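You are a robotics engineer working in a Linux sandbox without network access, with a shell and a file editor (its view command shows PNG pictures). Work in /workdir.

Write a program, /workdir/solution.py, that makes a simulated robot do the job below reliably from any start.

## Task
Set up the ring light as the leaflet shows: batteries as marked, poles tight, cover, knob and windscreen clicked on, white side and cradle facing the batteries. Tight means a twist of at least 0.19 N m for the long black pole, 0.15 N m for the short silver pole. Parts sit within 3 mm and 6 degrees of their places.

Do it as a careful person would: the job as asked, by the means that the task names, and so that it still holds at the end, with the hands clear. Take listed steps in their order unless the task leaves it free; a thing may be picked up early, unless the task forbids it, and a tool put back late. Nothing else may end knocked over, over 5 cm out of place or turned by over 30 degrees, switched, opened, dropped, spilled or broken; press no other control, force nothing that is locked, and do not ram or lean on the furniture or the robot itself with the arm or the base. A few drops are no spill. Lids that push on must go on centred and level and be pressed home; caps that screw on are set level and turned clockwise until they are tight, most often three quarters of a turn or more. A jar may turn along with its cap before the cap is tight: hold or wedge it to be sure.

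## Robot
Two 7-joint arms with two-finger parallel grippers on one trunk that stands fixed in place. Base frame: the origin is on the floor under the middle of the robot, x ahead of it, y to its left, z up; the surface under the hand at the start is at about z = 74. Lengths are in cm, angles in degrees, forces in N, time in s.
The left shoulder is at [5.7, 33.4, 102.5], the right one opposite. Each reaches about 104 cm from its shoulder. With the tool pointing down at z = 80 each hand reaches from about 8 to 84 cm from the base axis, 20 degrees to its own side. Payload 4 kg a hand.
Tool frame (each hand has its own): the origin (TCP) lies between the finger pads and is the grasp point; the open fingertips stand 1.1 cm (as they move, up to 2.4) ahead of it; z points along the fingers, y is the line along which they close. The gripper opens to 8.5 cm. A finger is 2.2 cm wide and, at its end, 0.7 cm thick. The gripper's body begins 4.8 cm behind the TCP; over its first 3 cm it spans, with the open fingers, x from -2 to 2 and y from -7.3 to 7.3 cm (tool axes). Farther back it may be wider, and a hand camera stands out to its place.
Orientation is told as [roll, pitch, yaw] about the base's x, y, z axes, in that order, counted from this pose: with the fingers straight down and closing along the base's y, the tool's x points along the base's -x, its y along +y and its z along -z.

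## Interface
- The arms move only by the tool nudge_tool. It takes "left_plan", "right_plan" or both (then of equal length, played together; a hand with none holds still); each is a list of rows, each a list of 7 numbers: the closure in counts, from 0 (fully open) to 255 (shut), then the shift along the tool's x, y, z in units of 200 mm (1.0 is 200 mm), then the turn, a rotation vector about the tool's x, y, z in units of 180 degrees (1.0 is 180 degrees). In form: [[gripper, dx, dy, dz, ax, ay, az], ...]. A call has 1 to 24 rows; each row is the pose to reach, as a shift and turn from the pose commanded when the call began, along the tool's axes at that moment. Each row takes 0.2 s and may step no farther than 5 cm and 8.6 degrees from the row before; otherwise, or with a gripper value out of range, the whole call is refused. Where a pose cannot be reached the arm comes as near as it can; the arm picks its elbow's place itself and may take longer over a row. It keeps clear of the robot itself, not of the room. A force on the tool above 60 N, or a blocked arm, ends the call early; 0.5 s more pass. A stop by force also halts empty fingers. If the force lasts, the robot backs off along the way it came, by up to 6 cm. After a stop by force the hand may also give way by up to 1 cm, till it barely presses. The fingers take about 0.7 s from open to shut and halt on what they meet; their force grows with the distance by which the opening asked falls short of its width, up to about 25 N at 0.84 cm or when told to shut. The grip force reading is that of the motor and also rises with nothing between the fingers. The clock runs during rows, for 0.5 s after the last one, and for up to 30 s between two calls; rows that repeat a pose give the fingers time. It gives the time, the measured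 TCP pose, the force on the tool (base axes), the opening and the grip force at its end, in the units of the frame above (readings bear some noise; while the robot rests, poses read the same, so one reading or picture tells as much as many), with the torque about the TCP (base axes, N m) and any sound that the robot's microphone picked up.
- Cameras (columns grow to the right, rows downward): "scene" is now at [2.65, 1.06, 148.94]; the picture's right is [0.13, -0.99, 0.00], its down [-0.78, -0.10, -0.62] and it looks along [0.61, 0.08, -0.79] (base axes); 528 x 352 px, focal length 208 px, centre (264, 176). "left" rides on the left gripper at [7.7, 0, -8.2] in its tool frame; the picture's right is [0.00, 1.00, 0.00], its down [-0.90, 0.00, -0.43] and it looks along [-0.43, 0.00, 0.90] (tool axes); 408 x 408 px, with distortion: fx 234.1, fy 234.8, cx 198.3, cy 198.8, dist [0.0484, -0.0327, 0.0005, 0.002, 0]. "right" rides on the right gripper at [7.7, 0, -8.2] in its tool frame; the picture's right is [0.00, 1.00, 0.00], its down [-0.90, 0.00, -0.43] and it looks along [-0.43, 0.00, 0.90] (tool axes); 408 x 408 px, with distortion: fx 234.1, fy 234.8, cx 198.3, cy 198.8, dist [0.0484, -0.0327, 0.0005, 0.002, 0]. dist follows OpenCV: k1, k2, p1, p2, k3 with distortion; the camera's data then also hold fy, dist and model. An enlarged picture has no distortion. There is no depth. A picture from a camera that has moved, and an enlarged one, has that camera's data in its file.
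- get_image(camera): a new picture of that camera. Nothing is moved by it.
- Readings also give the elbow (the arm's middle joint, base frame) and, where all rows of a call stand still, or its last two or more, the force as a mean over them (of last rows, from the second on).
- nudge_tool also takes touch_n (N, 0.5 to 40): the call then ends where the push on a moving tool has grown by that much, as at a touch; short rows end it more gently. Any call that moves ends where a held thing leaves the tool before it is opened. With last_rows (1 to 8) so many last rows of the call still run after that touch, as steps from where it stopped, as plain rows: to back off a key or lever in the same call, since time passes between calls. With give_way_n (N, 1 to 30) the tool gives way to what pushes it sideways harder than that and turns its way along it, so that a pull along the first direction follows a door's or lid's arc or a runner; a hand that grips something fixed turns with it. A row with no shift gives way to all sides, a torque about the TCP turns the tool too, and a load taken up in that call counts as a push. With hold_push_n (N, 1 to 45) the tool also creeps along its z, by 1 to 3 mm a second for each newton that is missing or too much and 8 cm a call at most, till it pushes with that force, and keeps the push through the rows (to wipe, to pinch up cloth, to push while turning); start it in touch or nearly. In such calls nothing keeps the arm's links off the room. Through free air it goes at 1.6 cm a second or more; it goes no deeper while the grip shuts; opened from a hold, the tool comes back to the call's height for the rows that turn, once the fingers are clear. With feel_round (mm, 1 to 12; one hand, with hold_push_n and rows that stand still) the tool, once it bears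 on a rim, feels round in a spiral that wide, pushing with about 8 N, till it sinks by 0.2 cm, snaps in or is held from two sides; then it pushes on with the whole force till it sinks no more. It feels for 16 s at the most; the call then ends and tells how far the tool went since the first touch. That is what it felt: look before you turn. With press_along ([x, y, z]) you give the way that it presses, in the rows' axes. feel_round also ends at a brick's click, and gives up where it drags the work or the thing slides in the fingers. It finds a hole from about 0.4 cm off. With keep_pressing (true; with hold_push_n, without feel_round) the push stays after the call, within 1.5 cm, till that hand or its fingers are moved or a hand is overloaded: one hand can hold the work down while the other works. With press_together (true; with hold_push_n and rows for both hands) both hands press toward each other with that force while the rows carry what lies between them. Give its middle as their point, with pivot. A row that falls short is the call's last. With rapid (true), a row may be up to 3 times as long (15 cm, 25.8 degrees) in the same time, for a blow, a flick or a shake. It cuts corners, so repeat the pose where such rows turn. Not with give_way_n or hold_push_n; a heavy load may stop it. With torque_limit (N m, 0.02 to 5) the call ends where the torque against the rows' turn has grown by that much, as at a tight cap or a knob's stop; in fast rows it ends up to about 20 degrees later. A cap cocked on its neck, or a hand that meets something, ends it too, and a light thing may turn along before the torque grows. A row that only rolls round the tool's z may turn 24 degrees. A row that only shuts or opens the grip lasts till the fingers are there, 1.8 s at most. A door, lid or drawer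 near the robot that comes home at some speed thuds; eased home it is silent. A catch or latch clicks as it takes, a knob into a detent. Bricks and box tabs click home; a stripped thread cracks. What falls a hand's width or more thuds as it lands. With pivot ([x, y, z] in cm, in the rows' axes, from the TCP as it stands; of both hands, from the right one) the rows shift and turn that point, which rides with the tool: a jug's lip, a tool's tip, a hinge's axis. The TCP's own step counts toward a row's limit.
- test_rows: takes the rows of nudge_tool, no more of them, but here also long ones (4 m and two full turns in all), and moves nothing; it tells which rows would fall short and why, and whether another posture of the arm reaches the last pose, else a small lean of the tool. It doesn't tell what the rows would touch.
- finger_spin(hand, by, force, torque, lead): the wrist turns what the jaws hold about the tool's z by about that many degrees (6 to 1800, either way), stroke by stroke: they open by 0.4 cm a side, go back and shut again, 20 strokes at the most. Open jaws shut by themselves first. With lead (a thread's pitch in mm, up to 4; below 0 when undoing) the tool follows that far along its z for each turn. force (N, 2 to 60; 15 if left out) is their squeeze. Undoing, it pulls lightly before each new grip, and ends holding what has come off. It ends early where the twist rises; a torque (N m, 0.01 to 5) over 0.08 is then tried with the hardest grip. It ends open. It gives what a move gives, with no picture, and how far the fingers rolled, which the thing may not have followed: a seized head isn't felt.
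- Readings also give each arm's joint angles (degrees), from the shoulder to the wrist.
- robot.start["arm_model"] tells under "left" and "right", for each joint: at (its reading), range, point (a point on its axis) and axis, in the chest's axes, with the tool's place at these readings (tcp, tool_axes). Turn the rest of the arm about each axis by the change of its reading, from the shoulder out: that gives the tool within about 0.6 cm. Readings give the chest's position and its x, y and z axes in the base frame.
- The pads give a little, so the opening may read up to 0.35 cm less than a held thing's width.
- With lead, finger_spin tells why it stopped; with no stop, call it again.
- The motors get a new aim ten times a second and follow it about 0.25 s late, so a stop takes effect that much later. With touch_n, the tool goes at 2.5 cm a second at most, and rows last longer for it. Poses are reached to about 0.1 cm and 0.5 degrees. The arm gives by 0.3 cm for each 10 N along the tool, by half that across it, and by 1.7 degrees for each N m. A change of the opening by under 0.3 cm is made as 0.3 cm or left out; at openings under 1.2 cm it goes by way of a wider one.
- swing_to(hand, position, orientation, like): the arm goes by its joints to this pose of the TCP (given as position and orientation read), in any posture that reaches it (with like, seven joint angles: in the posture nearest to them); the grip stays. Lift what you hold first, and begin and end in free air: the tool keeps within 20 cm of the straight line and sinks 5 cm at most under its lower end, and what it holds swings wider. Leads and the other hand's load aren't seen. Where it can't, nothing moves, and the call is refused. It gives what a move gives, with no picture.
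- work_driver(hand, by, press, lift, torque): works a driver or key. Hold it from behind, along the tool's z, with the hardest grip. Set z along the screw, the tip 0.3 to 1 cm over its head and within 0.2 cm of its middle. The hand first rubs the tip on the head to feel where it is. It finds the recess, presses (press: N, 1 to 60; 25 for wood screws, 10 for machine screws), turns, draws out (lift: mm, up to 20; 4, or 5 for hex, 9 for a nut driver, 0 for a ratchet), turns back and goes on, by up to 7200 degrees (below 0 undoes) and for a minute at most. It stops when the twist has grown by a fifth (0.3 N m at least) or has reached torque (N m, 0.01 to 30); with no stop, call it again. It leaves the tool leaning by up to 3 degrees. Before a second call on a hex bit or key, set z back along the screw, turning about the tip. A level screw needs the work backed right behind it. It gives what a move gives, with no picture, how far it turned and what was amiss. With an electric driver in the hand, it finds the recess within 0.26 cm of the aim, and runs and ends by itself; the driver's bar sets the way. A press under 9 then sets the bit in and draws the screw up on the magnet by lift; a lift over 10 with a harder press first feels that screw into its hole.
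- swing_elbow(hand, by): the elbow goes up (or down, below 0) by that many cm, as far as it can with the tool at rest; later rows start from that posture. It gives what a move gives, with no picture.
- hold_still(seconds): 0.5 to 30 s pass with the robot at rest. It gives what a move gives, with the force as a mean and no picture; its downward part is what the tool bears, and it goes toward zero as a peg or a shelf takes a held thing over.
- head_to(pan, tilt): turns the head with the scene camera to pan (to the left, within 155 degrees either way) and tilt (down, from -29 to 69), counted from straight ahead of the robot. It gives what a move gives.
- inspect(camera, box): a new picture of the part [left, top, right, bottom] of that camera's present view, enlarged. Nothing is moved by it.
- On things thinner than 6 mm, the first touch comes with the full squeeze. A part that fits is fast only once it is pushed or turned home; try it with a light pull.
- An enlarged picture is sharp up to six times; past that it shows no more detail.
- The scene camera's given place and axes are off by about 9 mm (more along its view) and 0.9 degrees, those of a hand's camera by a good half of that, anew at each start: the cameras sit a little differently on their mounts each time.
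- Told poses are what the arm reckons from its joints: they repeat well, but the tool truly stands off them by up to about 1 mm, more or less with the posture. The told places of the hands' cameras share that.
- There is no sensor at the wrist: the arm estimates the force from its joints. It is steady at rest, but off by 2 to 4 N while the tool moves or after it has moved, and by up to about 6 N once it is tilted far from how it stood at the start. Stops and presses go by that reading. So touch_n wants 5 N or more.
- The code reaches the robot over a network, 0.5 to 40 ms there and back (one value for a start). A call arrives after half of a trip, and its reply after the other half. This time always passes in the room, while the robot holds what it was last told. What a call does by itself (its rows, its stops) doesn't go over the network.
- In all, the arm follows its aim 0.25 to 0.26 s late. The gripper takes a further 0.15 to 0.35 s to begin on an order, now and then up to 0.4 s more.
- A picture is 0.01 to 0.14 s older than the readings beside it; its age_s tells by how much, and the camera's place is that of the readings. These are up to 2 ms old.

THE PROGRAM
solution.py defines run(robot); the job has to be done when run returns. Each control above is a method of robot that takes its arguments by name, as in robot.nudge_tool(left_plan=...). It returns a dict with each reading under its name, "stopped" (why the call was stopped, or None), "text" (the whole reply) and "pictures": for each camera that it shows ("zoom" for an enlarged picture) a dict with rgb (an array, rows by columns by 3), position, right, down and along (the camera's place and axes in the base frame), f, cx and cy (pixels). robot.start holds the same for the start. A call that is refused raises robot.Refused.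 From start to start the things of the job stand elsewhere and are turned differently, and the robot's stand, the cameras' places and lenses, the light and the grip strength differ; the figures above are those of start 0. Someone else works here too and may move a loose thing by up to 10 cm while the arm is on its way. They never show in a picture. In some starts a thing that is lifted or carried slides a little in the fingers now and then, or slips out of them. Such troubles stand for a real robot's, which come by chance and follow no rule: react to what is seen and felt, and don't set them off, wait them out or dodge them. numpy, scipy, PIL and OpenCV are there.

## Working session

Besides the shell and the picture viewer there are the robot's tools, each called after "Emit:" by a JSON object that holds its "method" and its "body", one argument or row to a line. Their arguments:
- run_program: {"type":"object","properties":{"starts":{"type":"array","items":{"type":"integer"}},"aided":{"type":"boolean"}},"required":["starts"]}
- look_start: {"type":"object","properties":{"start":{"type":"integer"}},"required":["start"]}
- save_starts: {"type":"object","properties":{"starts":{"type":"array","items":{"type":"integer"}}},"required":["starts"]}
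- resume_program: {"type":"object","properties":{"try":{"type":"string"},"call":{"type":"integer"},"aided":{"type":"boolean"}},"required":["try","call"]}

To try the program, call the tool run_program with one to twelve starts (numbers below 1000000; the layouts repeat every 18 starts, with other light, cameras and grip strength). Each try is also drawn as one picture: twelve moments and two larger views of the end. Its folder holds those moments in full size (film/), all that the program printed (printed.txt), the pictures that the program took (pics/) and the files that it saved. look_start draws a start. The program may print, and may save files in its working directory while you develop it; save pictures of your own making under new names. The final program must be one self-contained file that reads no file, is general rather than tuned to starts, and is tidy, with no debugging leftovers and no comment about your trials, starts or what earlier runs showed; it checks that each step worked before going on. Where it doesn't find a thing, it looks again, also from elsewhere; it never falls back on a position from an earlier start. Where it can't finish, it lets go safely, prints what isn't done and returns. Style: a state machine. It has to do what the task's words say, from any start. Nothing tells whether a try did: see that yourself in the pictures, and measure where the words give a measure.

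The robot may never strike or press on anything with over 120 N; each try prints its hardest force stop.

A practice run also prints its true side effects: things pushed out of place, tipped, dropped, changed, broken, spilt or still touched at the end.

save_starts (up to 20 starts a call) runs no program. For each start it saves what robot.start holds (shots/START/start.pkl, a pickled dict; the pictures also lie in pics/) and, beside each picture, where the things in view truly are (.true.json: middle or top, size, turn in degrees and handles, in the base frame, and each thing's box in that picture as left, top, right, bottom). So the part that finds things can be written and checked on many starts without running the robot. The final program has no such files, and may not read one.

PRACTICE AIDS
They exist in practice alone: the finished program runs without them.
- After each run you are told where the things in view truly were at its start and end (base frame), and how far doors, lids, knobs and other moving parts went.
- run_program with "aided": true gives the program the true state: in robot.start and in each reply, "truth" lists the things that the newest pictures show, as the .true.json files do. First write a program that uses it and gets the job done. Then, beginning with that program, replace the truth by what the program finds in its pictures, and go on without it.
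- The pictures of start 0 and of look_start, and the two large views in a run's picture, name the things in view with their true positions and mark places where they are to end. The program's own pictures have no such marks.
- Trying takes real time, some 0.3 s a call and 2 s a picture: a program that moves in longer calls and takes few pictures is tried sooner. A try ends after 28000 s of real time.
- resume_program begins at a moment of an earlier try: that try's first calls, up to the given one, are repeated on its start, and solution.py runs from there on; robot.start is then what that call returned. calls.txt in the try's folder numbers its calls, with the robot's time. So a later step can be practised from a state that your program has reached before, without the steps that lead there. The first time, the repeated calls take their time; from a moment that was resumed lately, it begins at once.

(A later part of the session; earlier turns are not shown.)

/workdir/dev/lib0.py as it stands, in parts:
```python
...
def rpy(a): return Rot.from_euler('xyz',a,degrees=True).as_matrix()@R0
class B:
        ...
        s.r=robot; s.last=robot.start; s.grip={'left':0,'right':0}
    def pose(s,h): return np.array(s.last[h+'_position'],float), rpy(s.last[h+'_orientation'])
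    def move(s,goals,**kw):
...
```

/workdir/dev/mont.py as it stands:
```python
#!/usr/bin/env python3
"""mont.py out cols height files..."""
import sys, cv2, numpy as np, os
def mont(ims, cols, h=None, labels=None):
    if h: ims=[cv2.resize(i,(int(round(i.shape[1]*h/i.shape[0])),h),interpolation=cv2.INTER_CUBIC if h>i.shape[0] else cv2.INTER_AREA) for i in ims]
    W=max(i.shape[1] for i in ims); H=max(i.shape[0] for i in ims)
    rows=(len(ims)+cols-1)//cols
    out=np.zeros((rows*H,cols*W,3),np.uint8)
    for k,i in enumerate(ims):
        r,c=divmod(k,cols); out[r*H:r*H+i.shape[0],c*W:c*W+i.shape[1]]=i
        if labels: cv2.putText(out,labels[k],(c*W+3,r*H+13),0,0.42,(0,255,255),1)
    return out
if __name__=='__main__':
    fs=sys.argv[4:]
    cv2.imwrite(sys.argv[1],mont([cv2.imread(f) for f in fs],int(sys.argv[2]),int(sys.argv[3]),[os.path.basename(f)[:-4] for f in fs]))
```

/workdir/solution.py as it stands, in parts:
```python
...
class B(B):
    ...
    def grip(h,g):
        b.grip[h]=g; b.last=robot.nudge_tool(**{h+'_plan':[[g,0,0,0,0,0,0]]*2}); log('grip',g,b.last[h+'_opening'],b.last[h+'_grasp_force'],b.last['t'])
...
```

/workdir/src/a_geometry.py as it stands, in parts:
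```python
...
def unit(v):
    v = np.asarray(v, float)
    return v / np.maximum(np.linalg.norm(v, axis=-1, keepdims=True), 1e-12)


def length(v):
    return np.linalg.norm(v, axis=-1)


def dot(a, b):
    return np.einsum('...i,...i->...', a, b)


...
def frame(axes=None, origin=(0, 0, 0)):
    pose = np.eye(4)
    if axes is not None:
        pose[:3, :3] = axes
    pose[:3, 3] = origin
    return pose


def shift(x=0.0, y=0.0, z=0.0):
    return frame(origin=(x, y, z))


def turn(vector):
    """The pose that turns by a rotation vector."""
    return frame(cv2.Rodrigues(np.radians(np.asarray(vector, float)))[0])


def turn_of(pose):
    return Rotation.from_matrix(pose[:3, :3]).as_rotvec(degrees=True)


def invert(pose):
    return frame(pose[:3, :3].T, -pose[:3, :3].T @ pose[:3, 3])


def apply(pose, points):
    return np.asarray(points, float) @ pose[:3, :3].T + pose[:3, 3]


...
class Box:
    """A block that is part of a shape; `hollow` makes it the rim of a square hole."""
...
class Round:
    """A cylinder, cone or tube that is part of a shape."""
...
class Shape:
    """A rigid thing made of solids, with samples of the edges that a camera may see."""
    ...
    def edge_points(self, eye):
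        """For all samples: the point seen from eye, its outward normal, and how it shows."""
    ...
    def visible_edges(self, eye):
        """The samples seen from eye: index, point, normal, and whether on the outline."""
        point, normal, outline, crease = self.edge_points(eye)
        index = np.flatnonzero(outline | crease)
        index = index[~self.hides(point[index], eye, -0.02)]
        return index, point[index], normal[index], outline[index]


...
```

Emit:
{"method": "run_program", "body": {
  "starts": [0],
  "aided": true
}}

```text
start 0: the program ran to its end; ended at 186 s after 93 calls; force stops 0; side effects: none; picture: runs/007_start0/film.png
truly, at the start (base frame, cm): ring light foot middle [58.5, 7.0, 77.8], turned -90.0 degrees; crossbar middle [60.6, 31.3, 76.3], turned -90.0 degrees; small light ring middle [64.3, -22.5, 84.4], turned -74.0 degrees; phone cradle middle [54.2, -30.1, 79.6], turned -74.0 degrees; microphone middle [61.3, -24.8, 79.3], turned 111.0 degrees; battery middle [53.5, 15.3, 74.7], turned -180.0 degrees; battery middle [52.0, 50.1, 74.7], turned -11.0 degrees; battery middle [66.8, 21.9, 74.7], turned 95.0 degrees; battery cover middle [44.2, 25.5, 76.7], turned 168.0 degrees; dimmer knob middle [66.1, 40.4, 75.4], turned -6.0 degrees; long black pole middle [47.5, -24.2, 79.3], turned 108.0 degrees; short silver pole middle [71.7, -14.6, 75.3], turned -72.0 degrees; foam windscreen middle [48.5, -15.3, 77.0], turned 147.0 degrees; battery parts board middle [54.1, 31.3, 74.9], turned -90.0 degrees; ring parts board middle [57.2, -21.4, 75.5], turned -74.0 degrees
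truly, at the end (base frame, cm): ring light foot middle [58.5, 7.0, 77.8], turned -90.0 degrees; crossbar middle [60.6, 31.3, 76.3], turned -90.0 degrees; small light ring middle [63.9, -22.8, 84.4], turned -75.0 degrees; phone cradle middle [54.6, -30.0, 80.5], turned -75.0 degrees; microphone middle [60.8, -25.1, 79.3], turned 110.0 degrees; battery middle [53.5, 15.3, 74.7], turned -180.0 degrees; battery middle [52.0, 50.1, 74.7], turned -11.0 degrees; battery middle [66.8, 21.9, 74.7], turned 95.0 degrees; battery cover middle [44.2, 25.5, 76.7], turned 168.0 degrees; dimmer knob middle [66.1, 40.4, 75.4], turned -6.0 degrees; long black pole middle [47.1, -24.2, 79.3], turned 109.0 degrees; short silver pole middle [71.7, -14.6, 75.3], turned -72.0 degrees; foam windscreen middle [48.2, -15.3, 77.0], turned 154.0 degrees; ring parts board middle [56.8, -21.6, 75.5], turned -75.0 degrees
```

```bash
cd /workdir; grep -v '^swing' runs/007*/log.txt | cut -c1-120 | paste -sd'|'; python3 - <<'EOF'
import pickle,sys,cv2,glob
sys.path.insert(0,'dev')
from mont import mont
S=pickle.load(open(glob.glob('runs/007*/shots.pkl')[0],'rb'))
idx=range(len(S))
cv2.imwrite('v/a.png',mont([S[i]['rgb'][:,:,::-1] for i in idx],7,285,[f"{i} {S[i]['tag']}" for i in idx]))
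EOF
```

```text
refused it found no way there; nothing moved|grip 90 5.52 0.0 9.2|None|grip 255 2.48 24.7 14.6|force [-1.2, -0.5, -1.7]|None|grip 90 5.48 0.1 56.8|grip 90 5.48 0.0 66.4|None|grip 255 2.0 24.7 71.7|force [-0.9, -0.6, -0.1]|None|grip 90 5.52 0.0 111.9|grip 90 5.52 0.1 117.7|None|grip 255 0.6 23.6 123.3|force [-0.6, -0.9, -2.2]|stopped in row 1 (right hand): the force on the tool changed by as much as was asked; the commanded pose now lies on the|grip 90 5.48 0.0 162.8|noik right [np.float64(64.3), np.float64(-22.5), 115]
```

View /workdir/v/a.png

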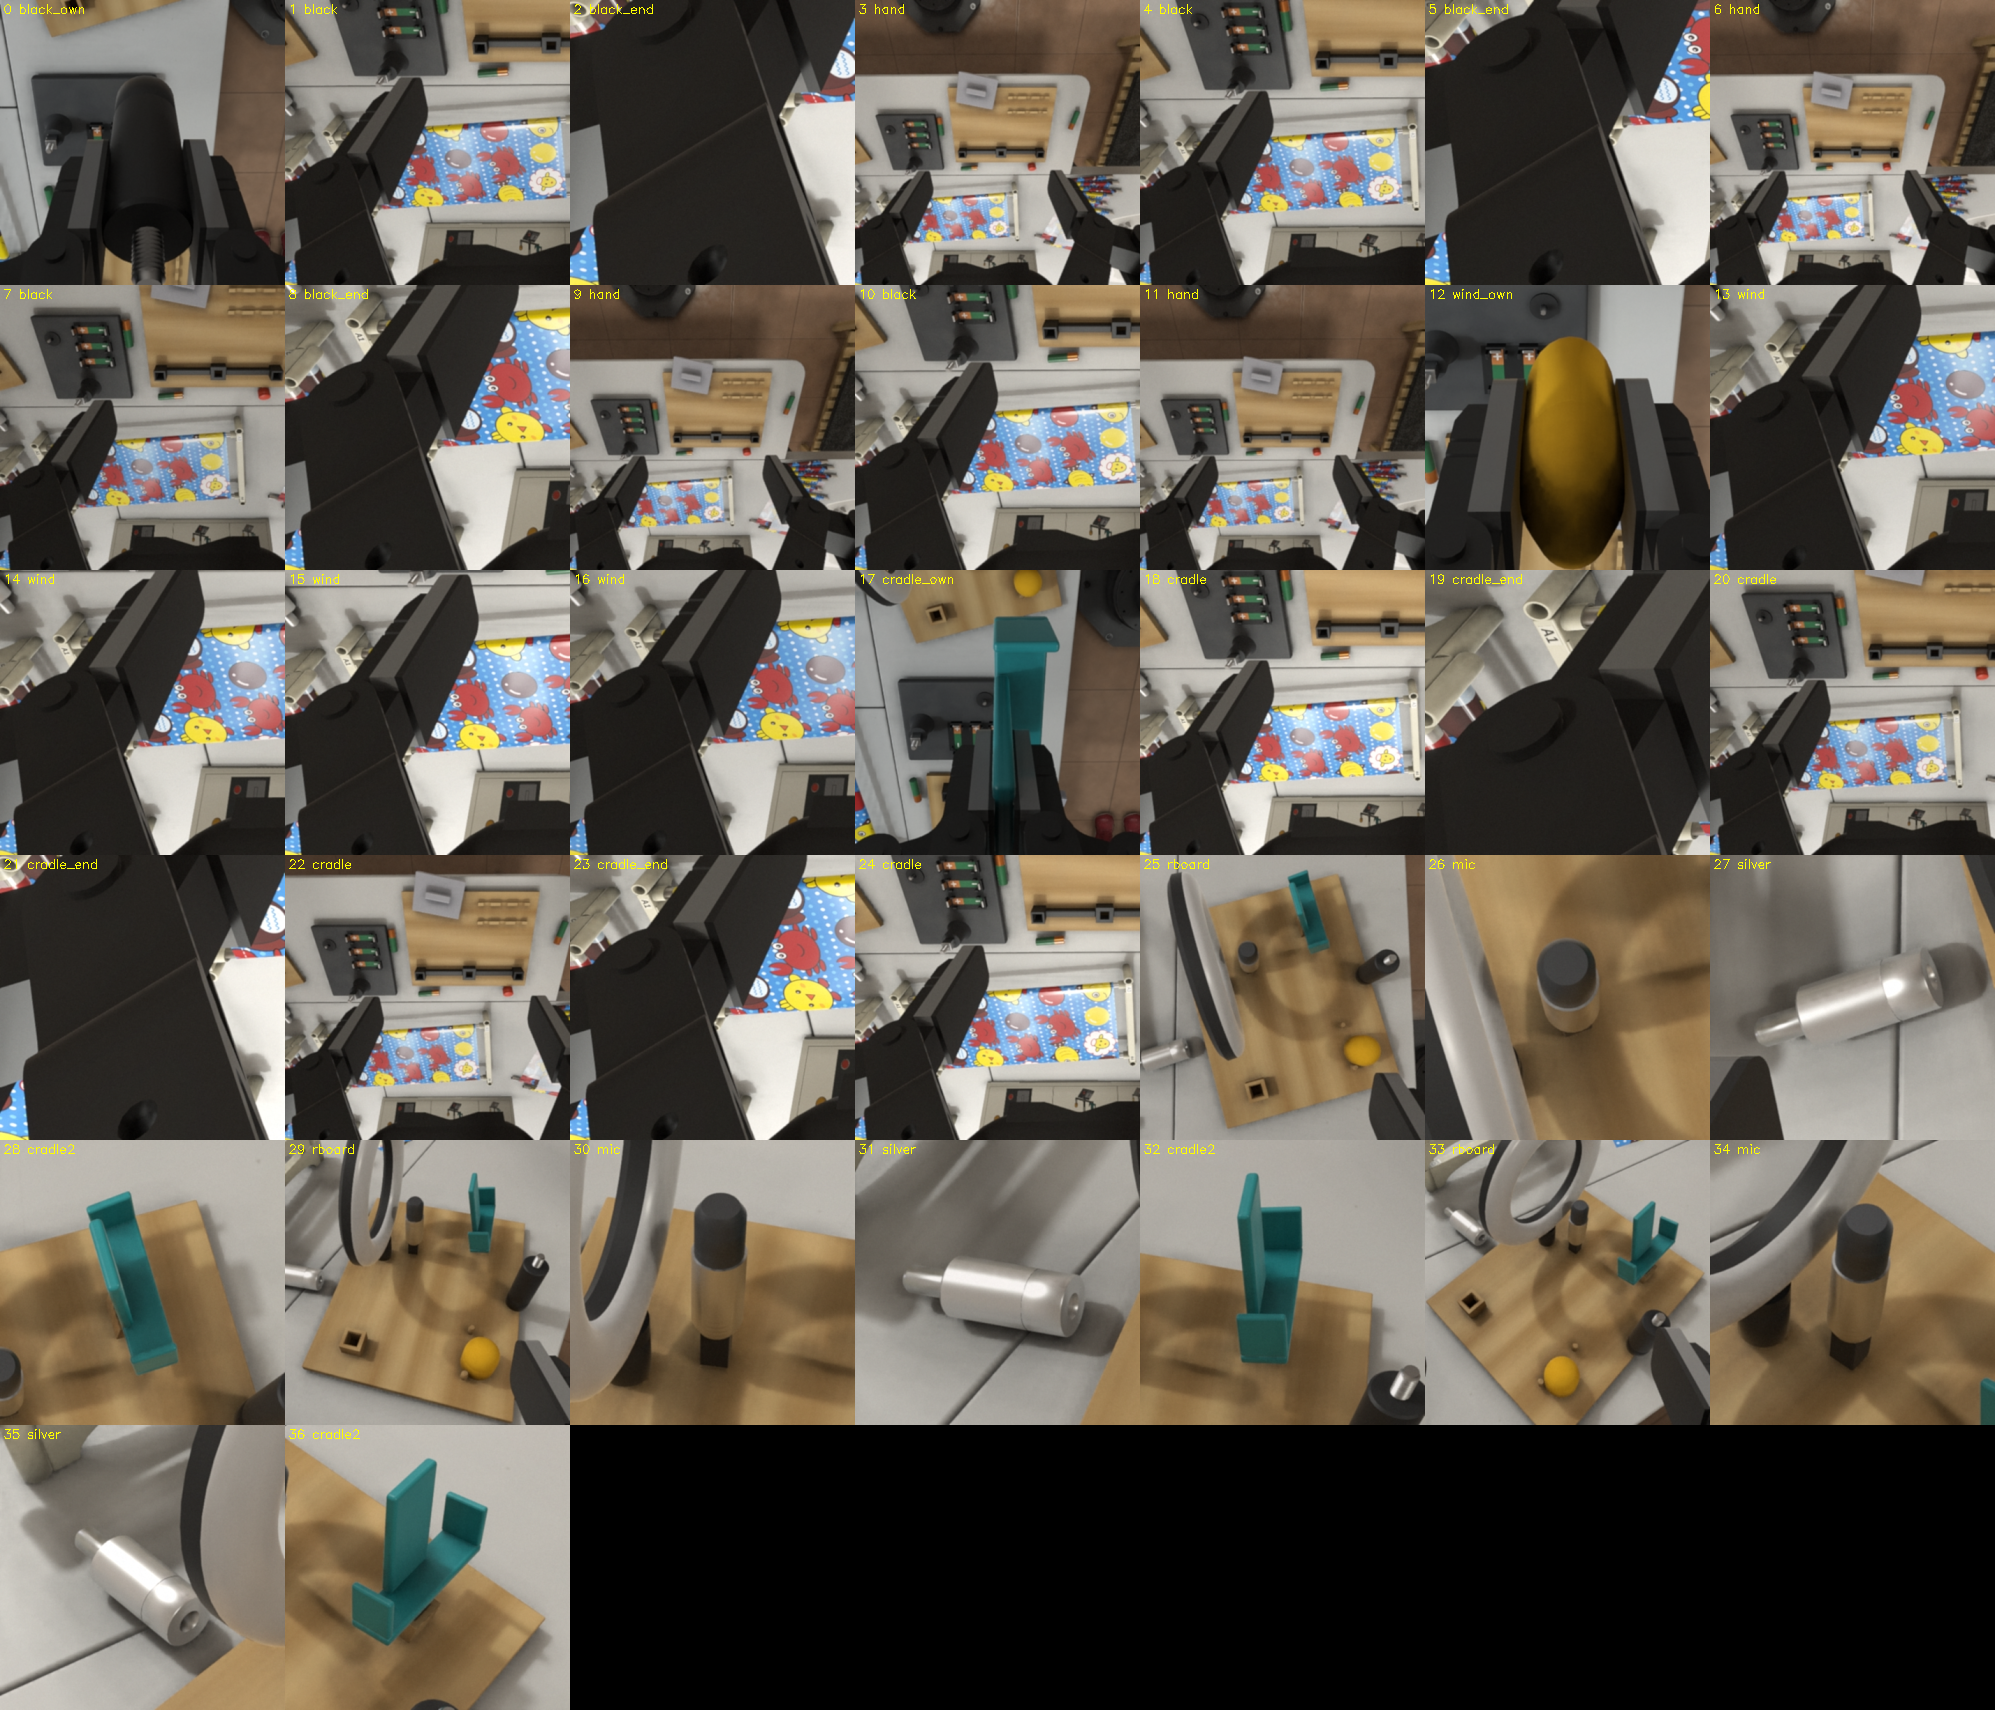

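```bash
cd /workdir
cat > src/b_shapes.py <<'EOF'


# ----------------------------------------------------------------------------- the parts
# Each part's origin is the middle of its underside as it sits in the finished lamp.
EOF
cat > dev/shapes_p.py <<'EOF'
# parametrised shapes for measuring
FACING = turn((90,0,0))
def foot(w=15,d=17,h=1.6,fil=.3,mx=-2.5,my=-3,pitch=3,ml=4.7,mw=1.1,mo=1.7,py=5.5,pr=1.5,pz=5.0,bw=1.4,bz=6.4,sr=.4,sz=7.6,kx=4.6,ky=-4.5,kr=1.3,kz=1.85,qr=.3,qz=2.9,cx=2.75,cw=1.0,cz=2.6,ct=.25,cr=2.0,wx=3.05,ww=1.8,wz=2.4,wt=.2,gx=2.0,gy=.9,gw=.55,gt=.3,gz=2.3,detail=0):
    s=[Box((w,d),(0,h),'dark',fillet=fil),Round(pr,(h+1,pz),'dark',(0,py),rims=(False,True)),Round((cr,pr),(h,h+1),'dark',(0,py),rims=(True,False)),Box((bw,bw),(pz,bz),'metal',(0,py),fillet=.1),Round(sr,(bz,sz),'metal',(0,py),(0,.15),rims=(False,True)),
       Round(kr,(h,kz),'dark',(kx,ky)),Round(qr,(kz,qz),'metal',(kx,ky),(0,.12),rims=(False,True))]
    for k in(-1,0,1):
        y=my+k*pitch
        s+=[Box((ml-mo,mw),(h+.03,h+.03),'green',(mx-mo/2,y)),Box((mo,mw),(h+.03,h+.03),'orange',(mx+ml/2-mo/2,y))]
        for e in(-1,1):
            s+=[Box((ct,cw),(h,cz),'metal',(mx+e*cx,y),fillet=.1),Box((wt,ww),(h,wz),'dark',(mx+e*wx,y),fillet=.05)]
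            s+=[Box((gw,gt),(h,gz),'dark',(mx+e*gx,y+g*gy),fillet=.1) for g in(-1,1)]
    return Shape(*s)
def cover(w=6.8,d=8.7,h=1.8,rw=1.1,rd=4.3,rz=3.2):
    return Shape(Box((w,d),(0,h),'grey',fillet=.05),Box((rw,rd),(h-.2,rz),'grey',fillet=.15))
def bar(cw=2.8,ch=1.4,hw=1.5,bw=1.3,b0=0.1,b1=1.1,ex=10.5,ew=2.1,eh=2.4,sw=1.6):
    s=[Box((cw,cw),(0,ch),'dark'),Box((hw,hw),(ch,ch),'dark',hollow=True)]
    for e in(-1,1):
        s+=[Box((ex-cw/2-ew/2+.4,bw),(b0,b1),'dark',(e*(ex+cw/2-ew/2)/2,0),fillet=.15),Box((ew,ew),(0,eh),'dark',(e*ex,0)),Box((sw,sw),(eh,eh),'dark',(e*ex,0),hollow=True)]
    return Shape(*s)
def knob(r=1.23,h=1.8,f0=.1,f1=.15): return Shape(Round(r,(0,h),'red',fillet=(f0,f1)))
def battery(r=.7,h=4.9,o=3.3): return Shape(Round(r,(0,o),'green',fillet=(.05,0),rims=(True,False)),Round(r,(o,h),'orange',fillet=(0,.05)))
def black(r=1.3,h=7.2,sr=.4,sz=8.4): return Shape(Round(r,(0,h),'dark',fillet=(.1,.1)),Round(sr,(h,sz),'metal',fillet=(0,.15),rims=(False,True)))
def silver(r=1.3,h=5.4,sr=.45,sz=7.0): return Shape(Round(r,(0,h),'metal',fillet=(.1,.1)),Round(sr,(h,sz),'metal',fillet=(0,.15),rims=(False,True)))
def mic(pw=1.2,pz=2.0,r=1.05,bz=6.0,hr=.9,h=8.4,f=.4): return Shape(Box((pw,pw),(0,pz),'dark'),Round(r,(pz,bz),'metal',fillet=(.1,.1)),Round(hr,(bz,h),'dark',fillet=(0,f)))
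def wind(r=1.75,h=3.8,f0=.3,f1=1.3): return Shape(Round(r,(0,h),'yellow',fillet=(f0,f1)))
def cradle(pw=1.2,pz=2.0,w=8,d=2.2,t=.6,sw=.4,sz=4.6,bw=3.0,bt=.6,by=.8,h=9):
    return Shape(Box((pw,pw),(0,pz),'teal'),Box((w,d),(pz,pz+t),'teal',fillet=.1),Box((bw,bt),(pz+.3,h),'teal',(0,by),fillet=.12),*[Box((sw,d),(pz+.3,sz),'teal',(e*(w-sw)/2,0),fillet=.1) for e in(-1,1)])
def ring(r=8,b=5.2,c=10.6,y0=-.8,y1=0,y2=.8,sr=1.15,sz=2.8,f=.3):
    P=shift(z=c)@FACING
    return Shape(Round(sr,(0,sz),'dark',rims=(True,False)),Round(r,(y0,y1),'dark',pose=P,bore=b),Round(r-.1,(y1,y2),'white',pose=P,bore=b+.1,fillet=(0,f),rims=(False,True)))
def rboard(w=26,d=21,h=1.1,sx=-9.5,sy=6.5,sw=2.1,sz=3.1,hw=1.6,px=-10,py=-6.5,qx=-4.5,pr=.35,pz=2.1):
    return Shape(Box((w,d),(0,h),'wood'),Box((sw,sw),(h,sz),'wood',(sx,sy)),Box((hw,hw),(sz,sz),'wood',(sx,sy),hollow=True),Round(pr,(h,pz),'wood',(px,py)),Round(pr,(h,pz),'wood',(qx,py)))
def bboard(w=26,d=21,h=1.1,x=-6.5,y0=-8.3,y1=-4.7,rl=10,rw=.6,rz=1.9):
    return Shape(Box((w,d),(0,h),'wood'),*[Box((rl,rw),(h,rz),'wood',(x,y)) for y in(y0,y1)])
EOF
cat > dev/measure.py <<'EOF'
import pickle,glob,sys,inspect
sys.path.insert(0,'/workdir/dev')
exec(open('/workdir/src/a_geometry.py').read()); exec(open('/workdir/dev/shapes_p.py').read())
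from mont import mont
import lib0
np.set_printoptions(precision=3,suppress=True,linewidth=200)
def ortho(M): u,_,v=np.linalg.svd(M); return u@v
NOM=frame(ortho(lib0.CAMR),(7.67,0,-8.1))
class V:
    def __init__(s,c,src='cam'):
        s.told=frame(ortho(np.c_[c['right'],c['down'],c['along']]),c['position']); h=c['hand']
        s.tool=frame(lib0.rpy(c['read'][h+'_orientation']),c['read'][h+'_position'])
        if src=='tcp': s.told=s.tool@NOM
        s.f=c['f'];s.c=np.array([c['cx'],c['cy']])-.5;s.rgb=c['rgb']
        s.img=cv2.GaussianBlur(np.sqrt(c['rgb'].astype(np.float32)+10),(0,0),.8); s.own=np.zeros(6)
def d6(x): return frame(turn(x[3:6])[:3,:3],x[:3])
def proj(v,P,X):
    c=apply(invert(P),X); return c[:,:2]/c[:,2:]*v.f+v.c
def match(v,uv,n,sig):
    L=int(3*sig+3); k=np.arange(-L,L+1); t=np.c_[-n[:,1],n[:,0]]
    pr=0
    for j in(-2,0,2):
        q=(uv[:,None]+k[None,:,None]*n[:,None]+j*t[:,None]).astype(np.float32)
        pr=pr+cv2.remap(v.img,q[...,0],q[...,1],cv2.INTER_LINEAR)/3
    g=length(pr[:,2:]-pr[:,:-2])/2; a,b,c=g[:,:-2],g[:,1:-1],g[:,2:]
    pk=(b>=a)&(b>c)&(b>.1); off=k[2:-2]+np.where(pk,.5*(a-c)/np.minimum(a-2*b+c,-1e-6),0)
    w=pk*b/(b+.4)*np.exp(-.5*(off/sig)**2)
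    sw=w.sum(1); return (w*off).sum(1)/(sw+1e-9), sw/(sw+.25)
def solve(views,items,mount,free_mount=True,own=(.03,.07),sigs=(.4,.3,.2,.15,.1,.07,.05,.04,.03,.03),out=None,h=408,cols=4):
    """items: dict(fn,pose,par(free names),views(idx))"""
    for it in items:
        it.setdefault('val',{}); df={k:p.default for k,p in inspect.signature(it['fn']).parameters.items()}
        for k in it.get('par',[]): it['val'].setdefault(k,df[k])
        it['val0']=dict(it['val'])
    N=6+6*len(views)
    for it in items: it['o']=N; N+=6+len(it.get('par',[]))
    for si,sg in enumerate(sigs):
      for rep in range(2):
        H=np.zeros((N,N));g=np.zeros(N);tot=[];ims=[v.rgb[:,:,::-1].copy() for v in views]
        for it in items:
            sh=it['fn'](**it['val']); alt=[it['fn'](**{**it['val'],k:it['val'][k]+1e-5}) for k in it.get('par',[])]
            for vi in it.get('views',range(len(views))):
                v=views[vi];P=v.told@d6(mount)@d6(v.own);eye=apply(invert(it['pose']),P[:3,3])
                idx,pt,nr,ol=sh.visible_edges(eye); X=apply(it['pose'],pt);uv=proj(v,P,X)
                ok=np.all((uv>8)&(uv<400),1)
                if ok.sum()<3: continue
                idx,pt,X,uv=idx[ok],pt[ok],X[ok],uv[ok]
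                t=unit(proj(v,P,apply(it['pose'],pt+.01*sh.rows[idx,3:6]))-uv); n=np.c_[t[:,1],-t[:,0]]
                sc=v.f/length(X.mean(0)-P[:3,3])
                r,w=match(v,uv,n,max(1.0,sg*sc)); w=w/(max(.7,.03*sc)**2)/3
                J=np.zeros((len(uv),N))
                for k in range(6):
                    e=np.zeros(6);e[k]=1e-4
                    J[:,k]=J[:,6+6*vi+k]=dot(proj(v,P@d6(e),X)-uv,n)/1e-4
                    J[:,it['o']+k]=dot(proj(v,P,apply(it['pose']@d6(e),pt))-uv,n)/1e-4
                for k,a in enumerate(alt):
                    if len(a.rows)==len(sh.rows): J[:,it['o']+6+k]=np.clip(dot(proj(v,P,apply(it['pose'],a.edge_points(eye)[0][idx]))-uv,n)/1e-5,-5*sc,5*sc)
                H+=J.T@(J*w[:,None]);g+=J.T@(w*r);tot.append(np.sqrt((w*r*r).sum()/w.sum())/sc)
                for u in uv: cv2.circle(ims[vi],(int(u[0]*16),int(u[1]*16)),10,(255,0,255),-1,cv2.LINE_AA,4)
        pr=np.zeros(N);cur=np.zeros(N);pr[:6]=[4,4,4,4,4,4] if free_mount else 1e12;cur[:6]=mount if free_mount else 0
        for vi,v in enumerate(views): pr[6+6*vi:12+6*vi]=np.repeat(1/np.array(own)**2,3)*(1 if si>2 else 100);cur[6+6*vi:12+6*vi]=v.own
        for it in items:
            pr[it['o']:it['o']+6]=it.get('damp',[1,1,1,.01,.01,.01])
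            for k,nm in enumerate(it.get('par',[])): pr[it['o']+6+k]=25 if si>1 else 1e4;cur[it['o']+6+k]=it['val'][nm]-it['val0'][nm]
        x=np.linalg.solve(H+np.diag(pr),g-pr*cur); mount=mount+x[:6]
        for vi,v in enumerate(views): v.own=v.own+x[6+6*vi:12+6*vi]
        for it in items:
            it['pose']=it['pose']@d6(x[it['o']:it['o']+6])
            for k,nm in enumerate(it.get('par',[])): it['val'][nm]+=x[it['o']+6+k]
    print('mount',mount,'rms cm',np.mean(tot).round(4),'own rms',np.sqrt(np.mean([v.own**2 for v in views],0)))
    for it in items: print(it['fn'].__name__,it['pose'][:3,3],turn_of(it['pose']),','.join(f'{k}={v:.2f}' for k,v in it['val'].items()))
    if out: cv2.imwrite(out,mont(ims,cols,h))
    return mount,ims
def load(n): return pickle.load(open(glob.glob(f'/workdir/runs/{n:03d}*/shots.pkl')[0],'rb'))
def P(x,y,z,yaw): return shift(x,y,z)@turn((0,0,yaw))
EOF
cat > /tmp/m1.py <<'EOF'
exec(open('/workdir/dev/measure.py').read())
S=load(6)
print([(i,[t['centre'][:2] for t in (s['truth'] or []) if 'foot' in t['name']]) for i,s in enumerate(S) if i in(7,15,25,26,27,28,29,30,31,32,33,34)])
for src in('tcp','cam'):
    views=[V(S[i],src) for i in range(7,26,2)]
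    it=dict(fn=foot,pose=P(58.5,7,74,-90),par='w d h fil mx my pitch ml mw mo py pr pz bw bz sr sz kx ky kr kz qr qz cx cw cz ct cr'.split())
    m,ims=solve(views,[it],np.zeros(6))
cv2.imwrite('/workdir/v/a.png',mont(ims[:6],3))
EOF
time python3 /tmp/m1.py
```

```text
[(7, [[58.5, 7.0]]), (15, [[57.7, 6.7]]), (25, [[57.7, 6.7]]), (26, [[57.7, 6.7]]), (27, [[57.7, 6.7]]), (28, [[57.7, 6.7]]), (29, [[57.7, 6.7]]), (30, [[57.7, 6.7]]), (31, [[57.7, 6.7]]), (32, [[57.7, 6.7]]), (33, [[57.9, 5.8]]), (34, [[57.9, 5.8]])]
mount [ 0.177 -0.237 -0.385 -0.362  0.415  0.689] rms cm 0.0423 own rms [0.034 0.044 0.029 0.127 0.13  0.064]
foot [58.316  6.806 73.593] [ -1.084   0.757 -90.761] w=15.22,d=17.62,h=1.58,fil=0.50,mx=-2.53,my=-2.98,pitch=3.05,ml=4.83,mw=1.12,mo=1.76,py=5.55,pr=1.27,pz=4.87,bw=1.04,bz=6.39,sr=0.21,sz=7.62,kx=4.60,ky=-4.52,kr=1.40,kz=1.65,qr=0.24,qz=2.88,cx=2.65,cw=1.00,cz=2.68,ct=-0.01,cr=1.91
mount [ 0.45  -0.168 -0.175 -0.167 -0.23  -0.596] rms cm 0.0448 own rms [0.032 0.041 0.024 0.136 0.129 0.092]
foot [58.284  6.782 73.293] [ -1.351   0.435 -89.473] w=15.16,d=16.99,h=2.12,fil=0.87,mx=-2.52,my=-2.91,pitch=3.01,ml=5.32,mw=1.12,mo=1.97,py=5.61,pr=1.29,pz=4.92,bw=1.10,bz=6.22,sr=0.42,sz=7.59,kx=4.57,ky=-4.47,kr=1.40,kz=1.92,qr=0.24,qz=2.98,cx=2.67,cw=0.94,cz=2.73,ct=0.03,cr=1.98
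real	0m30.828s
user	0m41.288s
sys	0m0.156s
```

View /workdir/v/a.png

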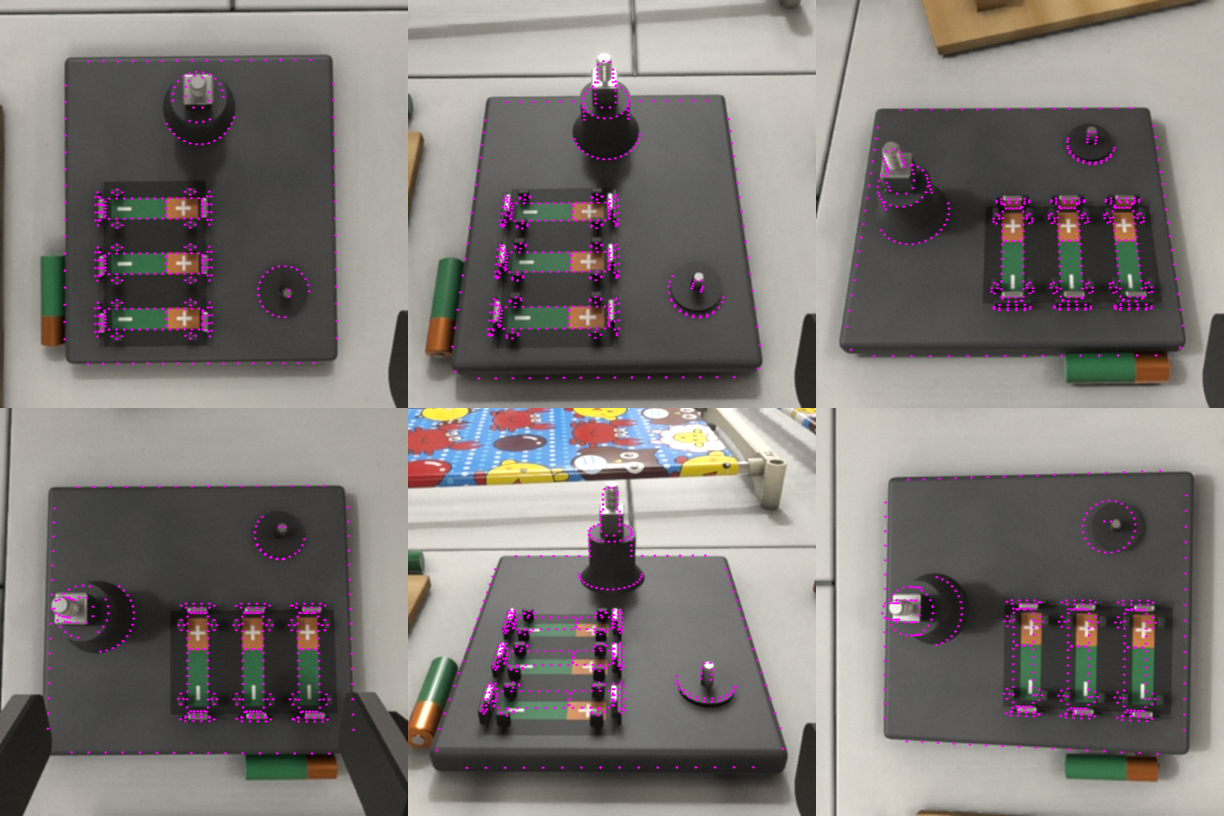

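```bash
cd /workdir; export OMP_NUM_THREADS=1 OPENBLAS_NUM_THREADS=1; cat > /tmp/m1.py <<'EOF'
exec(open('/workdir/dev/measure.py').read())
S=load(6)
print([t for t in S[15]['truth'] if 'foot' in t['name']])
for src in('tcp','cam'):
    views=[V(S[i],src) for i in list(range(7,26,2))+list(range(26,33))]
    its=[dict(fn=foot,pose=P(58.5,7,74,-90),views=range(4)),dict(fn=foot,pose=P(57.7,6.7,74,-91),views=range(4,10))]
    m,ims=solve(views,its,np.zeros(6))
    it=dict(fn=foot,pose=its[1]['pose'],views=range(4,17),par='h fil mx my pitch ml mw mo py pr pz bw bz sr sz kx ky kr kz qr qz cx cw cz ct cr wx ww wz gx gy gw gz'.split())
    m,ims=solve(views,[it],m,sigs=(.15,.1,.07,.05,.04,.03,.03))
cv2.imwrite('/workdir/v/a.png',mont([ims[i] for i in(4,10,11,12,14,16)],3))
EOF
time python3 /tmp/m1.py
```

```text
[{'name': 'ring light foot', 'centre': [57.7, 6.7, 77.8], 'size': [15.0, 17.0, 7.6], 'yaw': -91.0, 'tilt': 0, 'foot_top_z': [74.0, 81.6]}]
mount [ 0.374 -0.032 -0.533  0.177 -0.015  0.408] rms cm 0.0341 own rms [0.01  0.007 0.016 0.017 0.029 0.024]
foot [58.518  6.971 74.103] [  0.112   0.025 -89.97 ] 
foot [57.675  6.689 74.062] [ -0.019  -0.085 -91.284] 
mount [ 0.336 -0.063 -0.463  0.08   0.055  0.401] rms cm 0.0185 own rms [0.013 0.009 0.014 0.026 0.035 0.012]
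foot [57.707  6.678 73.907] [  0.009  -0.009 -91.259] h=1.72,fil=0.34,mx=-2.51,my=-3.00,pitch=3.01,ml=4.77,mw=1.12,mo=1.73,py=5.51,pr=1.40,pz=4.73,bw=1.34,bz=6.38,sr=0.38,sz=7.68,kx=4.52,ky=-4.50,kr=1.30,kz=2.00,qr=0.25,qz=3.13,cx=2.74,cw=0.98,cz=2.87,ct=0.26,cr=1.98,wx=3.00,ww=1.77,wz=2.53,gx=2.01,gy=0.89,gw=0.55,gz=2.53
mount [ 0.37  -0.002 -0.416  0.216  0.003  0.474] rms cm 0.0341 own rms [0.009 0.009 0.019 0.024 0.025 0.02 ]
foot [58.471  6.909 73.979] [ -0.01    0.06  -90.019] 
foot [57.671  6.648 73.924] [ -0.094  -0.048 -91.329] 
mount [ 0.316 -0.057 -0.385  0.099  0.106  0.461] rms cm 0.0183 own rms [0.016 0.01  0.015 0.027 0.04  0.009]
foot [57.681  6.631 73.82 ] [ -0.106   0.044 -91.302] h=1.72,fil=0.35,mx=-2.51,my=-3.00,pitch=3.01,ml=4.77,mw=1.12,mo=1.73,py=5.51,pr=1.40,pz=4.73,bw=1.34,bz=6.38,sr=0.38,sz=7.68,kx=4.52,ky=-4.49,kr=1.30,kz=2.01,qr=0.25,qz=3.12,cx=2.74,cw=0.98,cz=2.87,ct=0.27,cr=1.98,wx=3.00,ww=1.76,wz=2.53,gx=2.01,gy=0.89,gw=0.56,gz=2.53
real	0m31.097s
user	0m30.946s
sys	0m0.132s
```

View /workdir/v/a.png

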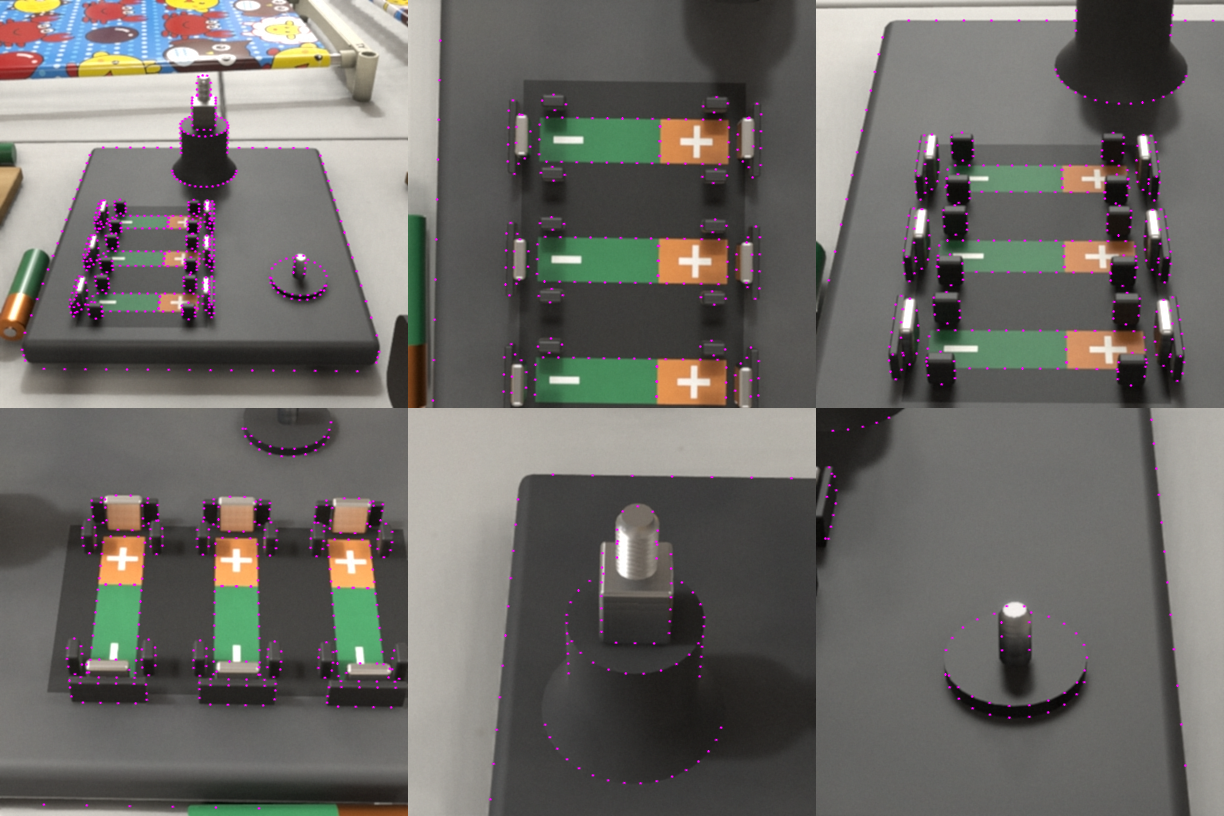

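```bash
cd /workdir; export OMP_NUM_THREADS=1 OPENBLAS_NUM_THREADS=1
cat > /tmp/m2.py <<'EOF'
exec(open('/workdir/dev/measure.py').read())
m=np.array([0.336,-0.063,-0.463,0.08,0.055,0.401]); FL=[1,1,1e8,1e8,1e8,.01]
S=load(6); out=[]
def go(S,idx,fn,pose,par,show,damp=FL):
    it=dict(fn=fn,pose=pose,par=par.split(),damp=damp)
    _,ims=solve([V(S[i],'tcp') for i in idx],[it],m,False,own=(.015,.04),sigs=(.3,.2,.2,.15,.1,.07,.05,.04,.03)); out.extend(ims[k] for k in show)
def T(S,i,name):
    t=[t for t in S[i]['truth'] if name in t['name']][0]; return P(*t['centre'][:2],t['foot_top_z'][0],t['yaw'])
go(S,[34,35],cover,T(S,34,'cover'),'w d h rw rd rz',[1])
go(S,range(36,42),bar,T(S,36,'crossbar'),'cw ch hw bw b0 b1 ex ew eh sw',[3,4,5])
go(S,[44,45],bboard,T(S,44,'battery parts'),'w d h x y0 y1 rl',[0])
S=load(7)
go(S,[25,29,33],rboard,T(S,25,'ring parts'),'w d h sx sy sw sz px py qx pr pz',[1])
go(S,[25,29,33,26,30,34,35],ring,T(S,25,'small light'),'r b c y0 y1 y2 sr',[0,2])
go(S,[26,30,34],mic,T(S,25,'microph'),'pw pz r bz hr h f',[2])
go(S,[28,32,36],cradle,T(S,25,'cradle'),'pz w d t sw sz bw bt by h',[1,2],damp=[1,1,1e8,.01,.01,.01])
go(S,[27,31,35],silver,P(71.7,-14.6,75.3,18)@turn((0,90,0))@shift(z=-3.5),'r h sr sz',[1],damp=[1,1,1,.01,.01,1e8])
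cv2.imwrite('/workdir/v/a.png',mont(out,4,380))
EOF
time python3 /tmp/m2.py | grep -v mount
```

```text
cover [44.227 25.418 75.1  ] [  0.      0.    168.306] w=6.82,d=8.80,h=1.91,rw=1.20,rd=4.32,rz=3.24
bar [63.093 31.149 75.1  ] [ -0.     -0.    -74.024] cw=2.77,ch=1.58,hw=1.47,bw=1.14,b0=0.25,b1=1.25,ex=10.56,ew=2.08,eh=2.41,sw=1.50
bboard [54.172 31.29  74.   ] [ -0.     -0.    -90.408] w=26.04,d=20.96,h=1.21,x=-6.32,y0=-8.34,y1=-4.74,rl=9.81
rboard [ 56.762 -21.602  74.   ] [ -0.     -0.    -75.057] w=25.99,d=20.98,h=1.13,sx=-9.71,sy=6.22,sw=1.79,sz=2.78,px=-10.16,py=-6.55,qx=-4.95,pr=0.29,pz=2.00
ring [ 63.81  -22.762  75.1  ] [  0.     -0.    -74.462] r=7.83,b=5.48,c=10.83,y0=-0.98,y1=0.03,y2=0.90,sr=1.01
mic [ 60.86  -25.139  75.1  ] [ -0.      0.    110.695] pw=1.16,pz=2.31,r=1.04,bz=6.14,hr=0.94,h=8.42,f=0.51
cradle [ 53.492 -30.386  75.903] [-11.897   8.284 -74.576] pz=2.24,w=8.05,d=2.15,t=0.49,sw=0.41,sz=5.20,bw=3.02,bt=0.60,by=0.80,h=8.54
silver [ 68.292 -15.716  75.295] [-15.266  86.553  15.9  ] r=1.24,h=4.99,sr=0.31,sz=7.03
real	0m5.509s
user	0m5.403s
sys	0m0.096s
```

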